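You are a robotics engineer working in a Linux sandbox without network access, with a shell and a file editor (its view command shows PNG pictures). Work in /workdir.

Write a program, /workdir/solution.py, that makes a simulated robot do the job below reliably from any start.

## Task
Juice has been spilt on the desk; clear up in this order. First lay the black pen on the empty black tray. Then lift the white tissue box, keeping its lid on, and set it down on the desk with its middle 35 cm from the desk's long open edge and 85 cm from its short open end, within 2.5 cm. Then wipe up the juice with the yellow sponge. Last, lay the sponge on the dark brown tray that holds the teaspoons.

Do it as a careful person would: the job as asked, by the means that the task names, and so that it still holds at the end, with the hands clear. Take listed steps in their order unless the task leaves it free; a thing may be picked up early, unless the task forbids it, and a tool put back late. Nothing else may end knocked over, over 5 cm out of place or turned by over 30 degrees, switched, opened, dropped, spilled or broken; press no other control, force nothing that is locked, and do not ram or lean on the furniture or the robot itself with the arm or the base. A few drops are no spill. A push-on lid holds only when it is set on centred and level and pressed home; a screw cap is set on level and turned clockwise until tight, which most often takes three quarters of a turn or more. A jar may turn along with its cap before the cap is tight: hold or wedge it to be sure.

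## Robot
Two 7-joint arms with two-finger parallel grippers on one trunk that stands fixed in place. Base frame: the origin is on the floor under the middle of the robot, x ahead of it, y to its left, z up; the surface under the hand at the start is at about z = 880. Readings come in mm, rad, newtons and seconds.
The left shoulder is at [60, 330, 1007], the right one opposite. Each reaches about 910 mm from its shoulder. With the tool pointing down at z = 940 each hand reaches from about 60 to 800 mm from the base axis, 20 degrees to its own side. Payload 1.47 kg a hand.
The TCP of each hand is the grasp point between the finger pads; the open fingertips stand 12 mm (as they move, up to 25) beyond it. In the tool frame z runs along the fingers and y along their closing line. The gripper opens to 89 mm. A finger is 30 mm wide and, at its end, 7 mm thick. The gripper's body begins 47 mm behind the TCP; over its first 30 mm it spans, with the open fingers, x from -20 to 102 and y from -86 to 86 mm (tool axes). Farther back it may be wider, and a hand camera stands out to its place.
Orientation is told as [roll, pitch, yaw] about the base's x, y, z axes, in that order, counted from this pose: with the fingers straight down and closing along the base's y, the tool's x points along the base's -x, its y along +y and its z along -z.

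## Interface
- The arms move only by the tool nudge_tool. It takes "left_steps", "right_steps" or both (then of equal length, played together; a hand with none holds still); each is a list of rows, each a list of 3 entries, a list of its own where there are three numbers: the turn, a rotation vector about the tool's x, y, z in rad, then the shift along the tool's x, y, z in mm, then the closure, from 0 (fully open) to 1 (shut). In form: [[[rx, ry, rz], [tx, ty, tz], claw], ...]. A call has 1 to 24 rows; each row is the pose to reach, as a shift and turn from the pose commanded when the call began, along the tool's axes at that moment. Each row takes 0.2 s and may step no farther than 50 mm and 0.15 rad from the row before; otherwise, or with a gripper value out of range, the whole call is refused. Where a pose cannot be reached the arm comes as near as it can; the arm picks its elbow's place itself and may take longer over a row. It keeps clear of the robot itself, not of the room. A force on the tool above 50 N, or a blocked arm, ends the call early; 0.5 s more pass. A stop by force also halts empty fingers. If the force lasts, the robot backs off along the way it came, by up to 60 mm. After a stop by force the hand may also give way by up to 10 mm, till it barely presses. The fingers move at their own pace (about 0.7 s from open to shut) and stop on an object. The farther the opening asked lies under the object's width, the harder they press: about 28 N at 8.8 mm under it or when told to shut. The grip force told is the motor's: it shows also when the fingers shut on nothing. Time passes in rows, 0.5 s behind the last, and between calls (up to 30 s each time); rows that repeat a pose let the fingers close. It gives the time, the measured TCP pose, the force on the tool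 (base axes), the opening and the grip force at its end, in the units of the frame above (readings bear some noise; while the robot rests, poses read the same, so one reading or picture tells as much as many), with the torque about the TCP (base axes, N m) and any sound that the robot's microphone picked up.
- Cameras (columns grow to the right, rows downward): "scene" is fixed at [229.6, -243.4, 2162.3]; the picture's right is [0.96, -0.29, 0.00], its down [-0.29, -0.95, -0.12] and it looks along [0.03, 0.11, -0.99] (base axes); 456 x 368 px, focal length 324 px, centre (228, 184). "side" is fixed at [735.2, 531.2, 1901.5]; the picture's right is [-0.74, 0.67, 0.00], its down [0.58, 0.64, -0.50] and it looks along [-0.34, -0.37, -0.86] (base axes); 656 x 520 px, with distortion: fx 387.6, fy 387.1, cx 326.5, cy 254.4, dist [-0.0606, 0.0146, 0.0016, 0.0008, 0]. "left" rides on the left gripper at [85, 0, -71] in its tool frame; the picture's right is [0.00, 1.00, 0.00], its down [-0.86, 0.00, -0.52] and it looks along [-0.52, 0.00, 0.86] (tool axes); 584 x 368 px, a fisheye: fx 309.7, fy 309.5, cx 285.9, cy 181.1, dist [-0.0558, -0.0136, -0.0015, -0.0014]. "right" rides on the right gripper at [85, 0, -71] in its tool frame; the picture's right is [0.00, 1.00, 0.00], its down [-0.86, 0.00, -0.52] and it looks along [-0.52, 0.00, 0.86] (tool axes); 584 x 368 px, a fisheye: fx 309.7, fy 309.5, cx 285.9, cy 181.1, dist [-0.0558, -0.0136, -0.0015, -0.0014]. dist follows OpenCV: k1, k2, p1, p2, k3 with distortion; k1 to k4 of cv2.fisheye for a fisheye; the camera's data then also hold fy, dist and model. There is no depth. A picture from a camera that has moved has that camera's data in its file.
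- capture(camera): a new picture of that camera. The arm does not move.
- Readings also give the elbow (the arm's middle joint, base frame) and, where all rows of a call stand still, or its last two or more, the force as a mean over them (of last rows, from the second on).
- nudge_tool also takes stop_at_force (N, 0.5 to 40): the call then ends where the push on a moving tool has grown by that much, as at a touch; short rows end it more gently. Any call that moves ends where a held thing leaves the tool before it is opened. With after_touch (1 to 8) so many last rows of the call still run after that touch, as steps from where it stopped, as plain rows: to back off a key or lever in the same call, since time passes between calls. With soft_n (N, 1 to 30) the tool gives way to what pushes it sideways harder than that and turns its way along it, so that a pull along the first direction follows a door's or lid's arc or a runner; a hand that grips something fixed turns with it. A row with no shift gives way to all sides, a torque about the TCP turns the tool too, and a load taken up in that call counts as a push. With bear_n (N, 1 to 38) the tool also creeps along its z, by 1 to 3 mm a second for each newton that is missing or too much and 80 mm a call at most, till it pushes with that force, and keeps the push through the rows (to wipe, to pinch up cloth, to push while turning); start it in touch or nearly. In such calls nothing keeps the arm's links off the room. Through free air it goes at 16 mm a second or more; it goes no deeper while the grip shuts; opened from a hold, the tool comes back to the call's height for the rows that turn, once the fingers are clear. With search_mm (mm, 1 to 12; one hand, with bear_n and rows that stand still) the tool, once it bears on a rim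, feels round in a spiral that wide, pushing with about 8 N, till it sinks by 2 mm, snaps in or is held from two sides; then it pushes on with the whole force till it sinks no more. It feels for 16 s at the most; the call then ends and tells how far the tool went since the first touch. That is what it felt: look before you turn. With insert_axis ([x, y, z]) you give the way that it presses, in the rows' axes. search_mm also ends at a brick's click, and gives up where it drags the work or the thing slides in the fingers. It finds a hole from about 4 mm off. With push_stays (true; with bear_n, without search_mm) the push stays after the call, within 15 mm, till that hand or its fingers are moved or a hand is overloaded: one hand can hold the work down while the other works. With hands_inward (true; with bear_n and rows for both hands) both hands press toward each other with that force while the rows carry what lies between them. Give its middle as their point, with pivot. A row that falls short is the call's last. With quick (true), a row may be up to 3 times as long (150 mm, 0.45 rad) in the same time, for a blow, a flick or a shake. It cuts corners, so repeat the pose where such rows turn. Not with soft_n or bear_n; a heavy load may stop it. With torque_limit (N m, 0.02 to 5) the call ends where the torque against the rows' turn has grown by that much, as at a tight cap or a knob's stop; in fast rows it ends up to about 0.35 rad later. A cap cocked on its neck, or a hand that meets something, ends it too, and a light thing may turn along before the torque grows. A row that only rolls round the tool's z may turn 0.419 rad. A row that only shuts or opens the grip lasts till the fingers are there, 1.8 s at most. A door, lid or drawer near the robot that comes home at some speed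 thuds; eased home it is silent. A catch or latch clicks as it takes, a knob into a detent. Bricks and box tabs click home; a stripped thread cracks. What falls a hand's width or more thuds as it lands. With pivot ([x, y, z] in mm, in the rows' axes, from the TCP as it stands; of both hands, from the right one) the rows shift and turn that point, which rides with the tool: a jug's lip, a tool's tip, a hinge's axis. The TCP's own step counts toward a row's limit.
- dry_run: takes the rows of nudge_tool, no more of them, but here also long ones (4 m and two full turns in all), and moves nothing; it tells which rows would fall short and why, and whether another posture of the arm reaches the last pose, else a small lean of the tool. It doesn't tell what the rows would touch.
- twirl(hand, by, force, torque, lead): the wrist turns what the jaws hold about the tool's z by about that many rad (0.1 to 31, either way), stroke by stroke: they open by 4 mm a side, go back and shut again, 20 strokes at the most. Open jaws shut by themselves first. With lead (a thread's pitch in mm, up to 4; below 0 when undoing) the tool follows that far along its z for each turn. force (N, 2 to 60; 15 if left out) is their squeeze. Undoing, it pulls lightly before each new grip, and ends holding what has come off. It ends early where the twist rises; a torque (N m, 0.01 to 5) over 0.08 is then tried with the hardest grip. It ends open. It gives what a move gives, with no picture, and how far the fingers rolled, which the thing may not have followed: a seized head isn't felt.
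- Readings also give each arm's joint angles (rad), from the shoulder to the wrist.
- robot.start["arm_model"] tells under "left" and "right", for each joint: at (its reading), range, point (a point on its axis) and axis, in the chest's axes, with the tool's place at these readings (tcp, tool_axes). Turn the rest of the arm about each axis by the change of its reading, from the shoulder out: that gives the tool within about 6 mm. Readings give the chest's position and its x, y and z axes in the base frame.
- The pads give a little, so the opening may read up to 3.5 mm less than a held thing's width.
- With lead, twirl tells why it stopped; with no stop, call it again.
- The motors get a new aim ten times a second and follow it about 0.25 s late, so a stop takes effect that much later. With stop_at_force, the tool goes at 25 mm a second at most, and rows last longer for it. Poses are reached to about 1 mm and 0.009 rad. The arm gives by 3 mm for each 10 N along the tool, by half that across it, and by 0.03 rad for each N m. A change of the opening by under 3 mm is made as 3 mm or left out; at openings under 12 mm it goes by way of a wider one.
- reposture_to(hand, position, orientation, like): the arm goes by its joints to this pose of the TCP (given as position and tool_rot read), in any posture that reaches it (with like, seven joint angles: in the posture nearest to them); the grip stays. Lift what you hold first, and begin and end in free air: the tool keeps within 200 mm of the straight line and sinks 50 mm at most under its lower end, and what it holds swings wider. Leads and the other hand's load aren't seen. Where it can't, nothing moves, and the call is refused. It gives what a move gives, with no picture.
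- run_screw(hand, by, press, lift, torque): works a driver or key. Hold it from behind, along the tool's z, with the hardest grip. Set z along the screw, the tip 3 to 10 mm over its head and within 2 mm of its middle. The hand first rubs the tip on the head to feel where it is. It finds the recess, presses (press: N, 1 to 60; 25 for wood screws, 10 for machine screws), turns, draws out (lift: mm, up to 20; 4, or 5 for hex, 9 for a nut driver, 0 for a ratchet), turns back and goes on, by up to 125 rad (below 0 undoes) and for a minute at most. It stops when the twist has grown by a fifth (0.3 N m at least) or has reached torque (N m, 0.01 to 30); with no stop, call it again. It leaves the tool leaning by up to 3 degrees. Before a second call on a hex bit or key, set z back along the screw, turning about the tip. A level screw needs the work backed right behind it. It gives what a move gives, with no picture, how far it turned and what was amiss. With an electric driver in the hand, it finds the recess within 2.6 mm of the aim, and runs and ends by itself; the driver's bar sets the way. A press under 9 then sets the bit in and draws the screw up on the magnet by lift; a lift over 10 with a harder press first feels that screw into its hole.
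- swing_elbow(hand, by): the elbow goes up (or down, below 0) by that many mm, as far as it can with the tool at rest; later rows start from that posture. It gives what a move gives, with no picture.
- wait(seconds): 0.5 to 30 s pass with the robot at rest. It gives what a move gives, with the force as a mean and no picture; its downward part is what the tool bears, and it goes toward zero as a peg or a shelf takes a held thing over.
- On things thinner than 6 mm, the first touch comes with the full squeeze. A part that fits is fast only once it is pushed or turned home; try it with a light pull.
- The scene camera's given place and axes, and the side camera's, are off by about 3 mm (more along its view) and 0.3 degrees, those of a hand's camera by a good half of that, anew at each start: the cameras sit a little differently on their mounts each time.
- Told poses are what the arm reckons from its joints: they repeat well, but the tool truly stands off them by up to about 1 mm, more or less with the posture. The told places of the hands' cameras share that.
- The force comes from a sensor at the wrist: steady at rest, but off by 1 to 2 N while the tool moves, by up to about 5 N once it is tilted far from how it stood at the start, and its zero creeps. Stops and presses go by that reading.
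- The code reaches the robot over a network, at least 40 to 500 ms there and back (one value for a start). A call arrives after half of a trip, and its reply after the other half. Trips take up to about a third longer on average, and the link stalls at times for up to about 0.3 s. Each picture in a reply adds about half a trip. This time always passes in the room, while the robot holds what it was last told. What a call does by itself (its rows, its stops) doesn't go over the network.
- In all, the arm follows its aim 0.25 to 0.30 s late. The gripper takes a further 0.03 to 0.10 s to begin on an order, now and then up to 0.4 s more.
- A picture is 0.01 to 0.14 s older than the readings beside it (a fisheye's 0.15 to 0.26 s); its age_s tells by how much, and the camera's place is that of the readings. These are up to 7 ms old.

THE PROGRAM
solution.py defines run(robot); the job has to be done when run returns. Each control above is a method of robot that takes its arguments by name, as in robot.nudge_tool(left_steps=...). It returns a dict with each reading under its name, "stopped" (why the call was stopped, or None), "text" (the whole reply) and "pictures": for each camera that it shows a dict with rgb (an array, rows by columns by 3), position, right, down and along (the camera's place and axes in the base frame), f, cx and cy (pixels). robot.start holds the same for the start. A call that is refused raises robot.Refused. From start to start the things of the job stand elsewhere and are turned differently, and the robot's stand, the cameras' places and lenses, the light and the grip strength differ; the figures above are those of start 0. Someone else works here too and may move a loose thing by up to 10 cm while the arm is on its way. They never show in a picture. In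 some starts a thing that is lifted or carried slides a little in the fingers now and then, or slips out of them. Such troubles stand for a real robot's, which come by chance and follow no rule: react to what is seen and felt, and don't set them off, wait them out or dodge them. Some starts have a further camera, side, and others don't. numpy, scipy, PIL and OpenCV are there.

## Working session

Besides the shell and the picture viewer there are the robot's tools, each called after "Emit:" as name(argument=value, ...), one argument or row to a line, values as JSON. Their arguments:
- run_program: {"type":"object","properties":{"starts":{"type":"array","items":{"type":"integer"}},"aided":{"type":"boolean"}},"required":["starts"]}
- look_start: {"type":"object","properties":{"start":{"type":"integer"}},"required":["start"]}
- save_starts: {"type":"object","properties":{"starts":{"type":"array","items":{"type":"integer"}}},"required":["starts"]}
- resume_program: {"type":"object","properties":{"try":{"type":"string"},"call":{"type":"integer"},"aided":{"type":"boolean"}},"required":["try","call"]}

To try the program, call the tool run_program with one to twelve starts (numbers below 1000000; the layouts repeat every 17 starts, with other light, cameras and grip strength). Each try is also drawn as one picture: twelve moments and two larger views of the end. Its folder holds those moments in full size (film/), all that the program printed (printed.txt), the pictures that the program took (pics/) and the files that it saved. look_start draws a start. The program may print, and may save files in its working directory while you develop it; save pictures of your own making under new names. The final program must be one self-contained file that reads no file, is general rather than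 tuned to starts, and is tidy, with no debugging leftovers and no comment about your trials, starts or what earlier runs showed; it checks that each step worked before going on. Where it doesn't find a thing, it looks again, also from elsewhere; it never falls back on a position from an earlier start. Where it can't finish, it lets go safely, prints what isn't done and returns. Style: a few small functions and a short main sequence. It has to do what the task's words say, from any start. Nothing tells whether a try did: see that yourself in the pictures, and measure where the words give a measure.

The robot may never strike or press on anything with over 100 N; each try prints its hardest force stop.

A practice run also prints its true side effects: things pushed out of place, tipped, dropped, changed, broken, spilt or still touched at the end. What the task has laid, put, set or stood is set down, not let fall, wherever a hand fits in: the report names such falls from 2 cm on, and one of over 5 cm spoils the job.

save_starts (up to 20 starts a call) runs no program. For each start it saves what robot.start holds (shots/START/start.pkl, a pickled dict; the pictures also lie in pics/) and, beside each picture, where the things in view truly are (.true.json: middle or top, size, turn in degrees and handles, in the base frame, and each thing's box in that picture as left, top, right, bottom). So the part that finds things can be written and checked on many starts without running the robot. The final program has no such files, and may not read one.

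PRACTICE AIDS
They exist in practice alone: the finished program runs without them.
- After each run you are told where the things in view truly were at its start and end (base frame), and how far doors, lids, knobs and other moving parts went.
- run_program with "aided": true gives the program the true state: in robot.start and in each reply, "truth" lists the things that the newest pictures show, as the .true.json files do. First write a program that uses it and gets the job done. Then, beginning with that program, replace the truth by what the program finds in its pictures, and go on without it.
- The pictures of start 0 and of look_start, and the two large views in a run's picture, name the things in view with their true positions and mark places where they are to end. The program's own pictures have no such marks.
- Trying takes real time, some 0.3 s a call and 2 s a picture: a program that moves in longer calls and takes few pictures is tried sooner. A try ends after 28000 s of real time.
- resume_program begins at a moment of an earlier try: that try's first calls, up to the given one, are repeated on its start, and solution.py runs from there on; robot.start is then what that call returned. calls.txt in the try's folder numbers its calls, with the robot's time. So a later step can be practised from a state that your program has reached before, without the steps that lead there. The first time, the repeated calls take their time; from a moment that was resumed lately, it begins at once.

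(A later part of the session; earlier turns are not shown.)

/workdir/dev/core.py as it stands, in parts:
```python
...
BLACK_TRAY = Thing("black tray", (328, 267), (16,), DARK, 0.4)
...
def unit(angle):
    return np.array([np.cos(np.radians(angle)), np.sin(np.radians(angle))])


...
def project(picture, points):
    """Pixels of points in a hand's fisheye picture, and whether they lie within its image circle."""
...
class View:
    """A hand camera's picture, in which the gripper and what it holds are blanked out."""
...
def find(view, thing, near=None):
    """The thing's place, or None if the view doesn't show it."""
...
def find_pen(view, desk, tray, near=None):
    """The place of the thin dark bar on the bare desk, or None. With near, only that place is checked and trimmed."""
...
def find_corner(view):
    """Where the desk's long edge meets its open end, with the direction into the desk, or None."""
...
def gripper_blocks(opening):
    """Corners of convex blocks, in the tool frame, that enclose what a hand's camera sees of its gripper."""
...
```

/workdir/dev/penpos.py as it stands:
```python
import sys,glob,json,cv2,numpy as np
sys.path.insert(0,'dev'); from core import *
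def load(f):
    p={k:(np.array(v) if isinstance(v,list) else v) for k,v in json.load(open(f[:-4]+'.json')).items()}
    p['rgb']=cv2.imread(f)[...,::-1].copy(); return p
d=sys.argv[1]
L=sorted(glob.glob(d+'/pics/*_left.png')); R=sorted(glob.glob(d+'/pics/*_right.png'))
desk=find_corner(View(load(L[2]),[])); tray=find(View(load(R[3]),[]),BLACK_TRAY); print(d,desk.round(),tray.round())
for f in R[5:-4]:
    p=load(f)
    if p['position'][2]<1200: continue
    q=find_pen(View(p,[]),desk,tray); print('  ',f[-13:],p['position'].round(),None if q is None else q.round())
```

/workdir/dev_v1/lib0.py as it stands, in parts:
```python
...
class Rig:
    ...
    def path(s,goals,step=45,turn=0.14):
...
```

View /workdir/pics/fin.png

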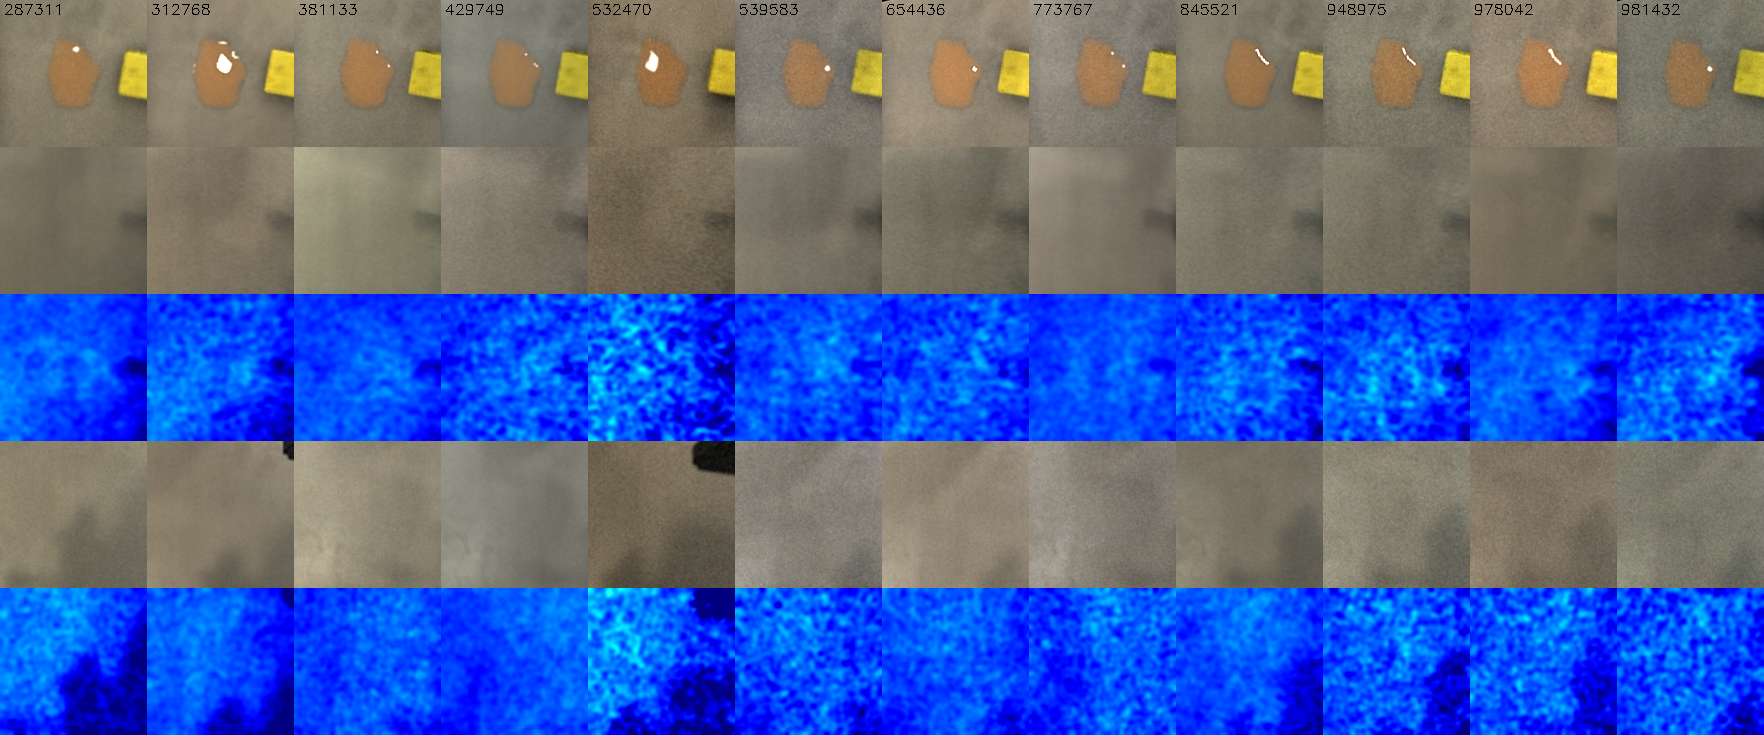

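```bash
cd /workdir && for s in 948975 654436 287311 312768; do echo == $s; awk '{printf "%s:%s@%s ", $1, $NF,$2} END{print ""}' runs/033_start$s/calls.txt | sed 's/nudge_tool/n/g; s/capture/c/g' | cut -d' ' -f12-48; done; for s in 948975 654436; do python3 dev/penpos.py runs/033_start$s; done
```

```text
== 948975
12:c@20.4 13:n@25.8 14:c@26.0 15:n@27.5 16:c@27.6 17:n@28.7 18:n@33.5 19:n@34.5 20:n@35.9 21:n@37.9 22:n@42.4 23:n@43.3 24:n@45.0 25:n@47.3 26:c@47.5 27:c@48.2 28:n@52.5 29:c@52.7 30:n@55.7 31:c@55.9 32:n@61.0 33:c@61.1 34:c@61.6 35:n@62.9 36:c@63.1 37:c@63.5 38:n@64.8 39:n@69.1 40:n@70.8 41:n@73.1 42:n@75.6 43:n@77.9 44:n@80.2 45:n@82.6 46:n@85.3 47:n@86.8 48:n@88.8
== 654436
12:c@18.6 13:n@25.0 14:n@28.2 15:c@28.2 16:n@29.5 17:c@29.6 18:n@30.4 19:n@35.2 20:n@36.0 21:n@37.2 22:n@38.5 23:n@40.7 24:n@45.7 25:c@45.8 26:n@50.1 27:c@50.2 28:n@56.6 29:n@59.8 30:c@59.9 31:n@61.1 32:c@61.2 33:n@62.0 34:n@66.7 35:n@67.5 36:n@68.9 37:n@70.7 38:n@74.5 39:n@75.3 40:n@77.0 41:n@82.0 42:c@82.1 43:c@82.7 44:n@86.7 45:c@86.8 46:n@89.7 47:c@89.7 48:n@94.7
== 287311
12:c@19.2 13:n@25.6 14:n@28.5 15:c@28.6 16:n@29.9 17:c@30.0 18:n@30.9 19:n@35.6 20:n@36.4 21:n@37.3 22:n@39.1 23:n@42.6 24:n@46.0 25:n@46.9 26:n@48.2 27:n@50.5 28:n@55.1 29:c@55.2 30:n@59.8 31:c@59.9 32:n@62.5 33:c@62.6 34:n@67.7 35:c@67.8 36:c@68.1 37:n@69.3 38:c@69.4 39:c@69.7 40:n@70.8 41:n@75.1 42:n@76.8 43:n@79.0 44:n@81.5 45:n@83.7 46:n@85.9 47:n@88.2 48:n@90.8
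== 312768
12:c@19.8 13:n@24.3 14:c@24.5 15:n@25.9 16:c@26.1 17:n@27.2 18:n@32.1 19:n@33.1 20:n@34.0 21:n@36.0 22:n@41.5 23:n@42.7 24:n@46.0 25:n@46.9 26:n@47.9 27:n@50.2 28:n@52.6 29:c@52.7 30:n@57.3 31:c@57.5 32:n@62.6 33:c@62.7 34:c@63.1 35:n@64.5 36:c@64.7 37:c@65.1 38:n@66.3 39:n@70.7 40:n@72.5 41:n@74.8 42:n@77.3 43:n@79.7 44:n@82.0 45:n@84.4 46:n@87.3 47:n@88.7 48:n@90.4
runs/033_start948975 [234. 715.   0.] [ 462. -503.   26.]
   014_right.png [ 308. -284. 1336.] [ 351. -168.   81.]
   032_right.png [ 460. -400. 1334.] None
   034_right.png [ 460. -400. 1334.] None
   036_right.png [ 308. -284. 1335.] None
   039_right.png [ 267.  -98. 1334.] None
runs/033_start654436 [186. 715.   0.] [ 309. -564.    6.]
   014_right.png [ 307. -282. 1335.] [ 295. -234.  165.]
   031_right.png [ 307. -467. 1335.] None
   033_right.png [ 307. -284. 1335.] [ 384. -261.  165.]
   053_right.png [ 306. -466. 1334.] None
   054_right.png [ 306. -466. 1334.] None
   056_right.png [ 309. -283. 1336.] None
   059_right.png [ 266. -100. 1334.] [ 549. -466.  138.]
```

```bash
cd /workdir && sed -n 68,300p solution.py
```

```text
def same_place(one, other):
    return np.linalg.norm(one[:2] - other[:2]) < 12 and abs(nearest_turn(one[2] - other[2], 0)) < 10


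def margin(points, place, size):
    """How far the points lie inside a rectangle (below 0: outside)."""
    local = (np.asarray(points)[..., :2] - place[:2]) @ axes(place[2]).T
    return (np.array(size) / 2 - np.abs(local)).min(axis=-1)


# ---------------------------------------------------------------- seeing

def project(picture, points):
    """Pixels of points in a hand's fisheye picture, and whether they lie within its image circle."""
    rays = points - picture["position"]
    x, y, z = (rays @ picture[axis] for axis in ("right", "down", "along"))
    off_axis = np.hypot(x, y) + 1e-9
    angle = np.arctan2(off_axis, z)
    scale = angle * np.polyval([*picture["dist"][::-1], 1], angle ** 2) / off_axis
    pixels = np.stack([picture["cx"] + picture["f"] * scale * x,
                       picture["cy"] + picture["fy"] * scale * y], axis=-1)
    return pixels.astype(np.float32), angle < 1.0


def grid(centre, reach, cell, angle=0):
    steps = np.arange(-(reach // cell), reach // cell + 1) * cell
    return centre[:2] + np.dstack(np.meshgrid(steps, steps, indexing="ij")) @ axes(angle)


class View:
    """A hand camera's picture, in which the gripper and what it holds are blanked out."""

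    def __init__(self, picture, blocks):
        self.picture = picture
        self.logs = np.log(cv2.GaussianBlur(picture["rgb"].astype(np.float32), (0, 0), 0.8) + 5)
        hidden = np.zeros(self.logs.shape[:2], np.uint8)
        for corners in blocks:
            cv2.fillConvexPoly(hidden, cv2.convexHull(project(picture, corners)[0]).astype(np.int32), 1)
        self.logs[cv2.dilate(hidden, np.ones((7, 7))) > 0] = np.nan
        ahead = picture["along"][:2] * (picture["position"][2] - DESK) * 0.5
        self.centre = picture["position"][:2] + ahead

    def flat(self, colour, points, levels=(0,)):
        """The colour mix over a grid of points, NaN where unseen. With two levels the lesser value
        counts, which leaves the footprint of an upright thing that stands out in this colour."""
        mix = self.logs @ np.float32(colour)
        maps = []
        for level in levels:
            pixels, inside = project(self.picture, np.dstack([points, np.full(points.shape[:2], DESK + level)]))
            maps.append(np.where(inside, cv2.remap(mix, pixels, None, cv2.INTER_LINEAR, borderValue=np.nan), np.nan))
        return np.min(maps, axis=0)


def shifted(values, by, axis):
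    """The map's values from so many cells further along the axis."""
    move = np.float32([[1, 0, -by * axis], [0, 1, -by * (1 - axis)]])
    return cv2.warpAffine(values, move, values.shape[::-1], borderValue=np.nan)


def turned(values, angle):
    """The square map with its first axis laid along that direction."""
    middle = (len(values) - 1) / 2
    turn = cv2.getRotationMatrix2D((middle, middle), -angle, 1)
    return cv2.warpAffine(values, turn, values.shape, borderValue=np.nan)


def rise(values, cells, axis, contrast):
    """How clearly the values step up along an axis, from -1 to 1."""
    return np.tanh((shifted(values, cells, axis) - shifted(values, -cells, axis)) / contrast)


def mean_along(values, cells, axis, least=0.3):
    """Running mean along an axis over the seen cells; NaN where too few are seen."""
    window = (1, int(cells) | 1) if axis == 0 else (int(cells) | 1, 1)
    seen = cv2.blur(np.isfinite(values).astype(np.float32), window, borderType=cv2.BORDER_CONSTANT)
    total = cv2.blur(np.nan_to_num(values), window, borderType=cv2.BORDER_CONSTANT)
    return np.where(seen > least, total / np.maximum(seen, least), np.nan)


def best_place(values, points, angles, rate, allowed=None):
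    """The score and the place at which the rating is highest, with the map turned to each of the angles."""
    centre, best = points.mean(axis=(0, 1)), (-np.inf, None)
    for angle in angles:
        weights = 1 if allowed is None else turned(np.float32(allowed), angle)
        scores = np.nan_to_num(weights * rate(turned(values, angle)))
        index = np.unravel_index(scores.argmax(), scores.shape)
        if scores[index] > best[0]:
            best = (scores[index], np.append(centre + (points[index] - centre) @ axes(angle), angle))
    return best


def rate_outline(values, thing, cell):
    """How well all four sides of the thing's outline stand out around each cell, up to 1."""
    sides = []
    for axis in (0, 1):
        across, along = thing.size[axis], thing.size[1 - axis]
        edges = rise(values, min(8, 0.4 * across) / cell, axis, thing.contrast)
        edges = mean_along(edges, 0.85 * along / cell, 1 - axis)
        sides += [shifted(edges, -across / 2 / cell, axis), -shifted(edges, across / 2 / cell, axis)]
    sides = np.nan_to_num(sides)
    return 0.7 * sides.mean(axis=0) + 0.3 * sides.min(axis=0)


def find(view, thing, near=None):
    """The thing's place, or None if the view doesn't show it."""
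    place, reach = (view.centre, 600) if near is None else (near, 150 + thing.size[0] / 2)
    angles = np.arange(0, 180, 3)
    for cell in (4, 1.5):
        points = grid(place, reach, cell)
        values = view.flat(thing.colour, points, thing.levels)
        score, place = best_place(values, points, angles, lambda aligned: rate_outline(aligned, thing, cell))
        reach, angles = 30 + 0.6 * thing.size[0], place[2] + np.arange(-3, 4)
    return place if score > 0.55 else None


def rate_bar(signs):
    """The mean of the signs along a pen's length round each cell of 2 mm, less what runs on past its ends."""
    signs = np.nan_to_num(signs)
    stub = mean_along(signs.clip(0), 15, 0)
    return mean_along(signs, 61, 0, 0.95) - np.nan_to_num(shifted(stub, 45, 0) + shifted(stub, -45, 0)) / 2


def find_pen(view, desk, tray, near=None):
    """The place of the thin dark bar on the bare desk, or None. With near, only that place is checked and trimmed."""
    def rate(dark):
        left, right = shifted(dark, 5, 1), shifted(dark, -5, 1)
        unlike = (np.abs(left - right) - 0.3).clip(0)
        return rate_bar(np.tanh((dark - np.maximum(left, right) - unlike - 0.1) / 0.3).clip(-0.25))

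    points = grid(view.centre, 500, 2) if near is None else grid(near, 130, 2)
    dark, white = cv2.GaussianBlur(view.flat(DARK, points, (7,)), (3, 3), 1), view.flat(WHITE, points)
    bare = (margin(points, tray, BLACK_TRAY.size) < -3) & ((points - desk[:2]) @ unit(desk[2]) > -2)
    if near is None:
        bare &= np.linalg.norm(points - SHOULDER["right"], axis=2) < REACH
        bare &= white < np.nanmedian(white[bare]) + 0.65
        angles, allowed = np.arange(0, 180, 3), None
    else:
        angles, allowed = near[2] + np.arange(-8, 9, 2), np.linalg.norm(points - near[:2], axis=2) < 16
    score, place = best_place(np.where(bare, dark, np.nan), points, angles, rate, allowed)
    return place if score > 0.32 else None


def map_tray(view, tray):
    points = grid(tray, 280, 2)
    return points, view.flat(DARK, points, (8,))


def find_pen_on_tray(view, tray, empty):
    """The black pen hardly shows on the black tray, but it does against the map of the tray when it was empty.
    The rim is left out, since the least shift between the maps draws a line there."""
    def rate(aligned):
        band = mean_along(aligned, 7, 1)
        beside = np.fmax(shifted(band, 10, 1), shifted(band, -10, 1))
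        return rate_bar(band - beside)

    points, dark = map_tray(view, tray)
    inside = margin(points, tray, BLACK_TRAY.size)
    darker = cv2.GaussianBlur(dark - empty, (0, 0), 1.2)
    darker[(np.abs(inside - 8) < 14) | (inside < -50)] = np.nan
    detail = darker - mean_along(mean_along(darker, 21, 0), 21, 1)
    change = np.where(inside > 0, np.abs(detail), np.minimum(detail, darker)).clip(0, 0.4)
    score, place = best_place(change, points, np.arange(0, 180, 3), rate, inside > -15)
    return place if score > 0.035 else None


def find_edge(view, angles=np.arange(-20, 20.1, 0.5)):
    """A point on the desk's long edge with the direction that leads from it into the desk, or None.
    The desk is warmer in colour than the floor and the robot's stand."""
    def rate_rows(warm):
        scores = np.zeros_like(warm)
        scores[:, len(warm) // 2] = 2 * np.nansum(rise(warm, 3, 0, 0.2), axis=1)
        return scores

    points = grid(view.centre, 650, 2)
    length, edge = best_place(view.flat(WARM, points), points, angles, rate_rows)
    return edge if length > 200 else None


def find_corner(view):
    """Where the desk's long edge meets its open end, with the direction into the desk, or None."""
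    edge = find_edge(view)
    if edge is None:
        return None
    points = grid(edge, 650, 2, edge[2])[325:425]
    warm = view.flat(WARM, points)[5:]
    drop = np.nan_to_num(-rise(warm, 3, 1, 0.2))
    lasting = sum(np.nan_to_num(np.tanh((shifted(warm, -3, 1) - shifted(warm, far, 1)) / 0.2)) for far in (20, 40))
    ends = np.minimum(drop, lasting)[:20].mean(axis=0) + drop.mean(axis=0)
    return np.append(points[0, ends.argmax()], edge[2]) if ends.max() > 0.7 else None


def orange_patches(view, centre, reach, least):
    """The patches that are redder than the desk by that much: (points, redness, cut off by the view's border)."""
    points = grid(centre, reach, 2)
    red, yellow, dark = (cv2.GaussianBlur(view.flat(colour, points), (0, 0), 1) for colour in (RED, YELLOW, DARK))
    red, yellow, dark = (values - np.nanmedian(values) for values in (red, yellow, dark))
    _, labels = cv2.connectedComponents(np.uint8((red > least) & (yellow > -0.05) & (yellow < 0.6) & (dark < 0.6)))
    border = cv2.dilate(np.uint8(np.isnan(red)), np.ones((5, 5))) > 0
    patches = [labels == label for label in np.flatnonzero(np.bincount(labels.ravel()) > 10) if label]
    return [(points[patch], np.median(red[patch]), border[patch].any()) for patch in patches]


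def find_juice(view):
    """Points that cover the puddle, or None. Cork coasters are paler than juice, and round."""
    best = (0.17, None)
    for points, redness, cut in orange_patches(view, view.centre, 450, 0.11):
        area, radius = 4 * len(points), cv2.minEnclosingCircle(np.float32(points))[1]
        rank = redness - 0.06 * (area > 0.82 * np.pi * radius ** 2)
        if area > 1000 and not cut and rank > best[0]:
            best = (rank, points)
    return best[1]


def find_brown_tray(view):
    """The brown tray's place and the place on it where least lies in the sponge's way, or None."""
    tray = find(view, BROWN_TRAY)
    if tray is None:
        return None
    points = grid(tray, 200, 2, tray[2])
    dark = view.flat(DARK, points, (8,))
    detail = np.abs(cv2.GaussianBlur(dark, (0, 0), 1.5) - cv2.GaussianBlur(dark, (0, 0), 5))
    cost = cv2.blur(np.nan_to_num(detail, nan=0.3), (55, 55)) + 1e-4 * np.linalg.norm(points, axis=2)
    cost[margin(points, tray, BROWN_TRAY.size) < 80] = np.inf
    return tray, np.append(points[np.unravel_index(cost.argmin(), cost.shape)], tray[2] + 90)


# ---------------------------------------------------------------- moving

def tip_length(opening):
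    """How far the fingertips stand beyond the TCP."""
    return np.interp(opening, [22, 40, 62, WIDE], [25.2, 24.3, 20.7, 12.5])
```

```bash
cd /workdir && cat > dev/falsepen.py <<'E'
import sys,glob,json,cv2,numpy as np
sys.path.insert(0,'dev'); from core import *
def load(f):
    p={k:(np.array(v) if isinstance(v,list) else v) for k,v in json.load(open(f[:-4]+'.json')).items()}
    p['rgb']=cv2.imread(f)[...,::-1].copy(); return p
ims=[]
for d in sorted(glob.glob('runs/031_*')+glob.glob('runs/033_*')):
    L=sorted(glob.glob(d+'/pics/*_left.png')); R=sorted(glob.glob(d+'/pics/*_right.png'))
    desk=find_corner(View(load(L[2]),[])); tray=find(View(load(R[3]),[]),BLACK_TRAY)
    out=[]
    for f in R[5:]:
        p=load(f)
        if np.linalg.norm(p['position']-(267,-99,1335))>10: continue
        # the gripper's pose from the camera's
        Rc=np.array([p['right'],p['down'],p['along']]).T; T=np.array([[0,1,0],[-.857,0,-.515],[-.515,0,.857]]).T; turn=Rc@T.T; pos=p['position']-turn@np.array([85,0,-71])
        v=View(p,[pos+c@turn.T for c in gripper_blocks(89)]); q=find_pen(v,desk,tray); out.append((round(float(v.score),2),None if q is None else q.round().tolist()))
        if q is not None:
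            im=p['rgb'][...,::-1].copy(); e=np.array([[*(q[:2]+s*70*unit(q[2])),887] for s in(-1,1)]); px=project(p,e)[0].astype(int)
            for a in px: cv2.circle(im,tuple(a.tolist()),4,(0,255,255),1)
            ims.append(im)
    print(d[14:],out,end='; ')
if ims: cv2.imwrite('pics/m.png',np.hstack(ims[:2]))
print(len(ims))
E
python3 dev/falsepen.py
```

```text
131002 [(0.01, None)]; 142519 [(0.02, None)]; 153977 [(0.02, None)]; 164210 [(0.05, None)]; 175533 [(0.02, None)]; 186048 [(0.02, None)]; 197361 [(0.02, None)]; 208774 [(0.02, None)]; 219187 [(0.05, None)]; 230590 [(0.01, None)]; 241903 [(0.02, None)]; 253316 [(0.01, None)]; 287311 [(0.04, None)]; 312768 [(0.03, None)]; 381133 [(0.01, None)]; 429749 [(0.01, None)]; 532470 [(0.01, None)]; 539583 [(0.02, None)]; 654436 [(0.01, None)]; 773767 [(0.02, None)]; 845521 [(0.01, None)]; 948975 [(0.01, None)]; 978042 [(0.02, None)]; 981432 [(0.02, None)]; 0
```

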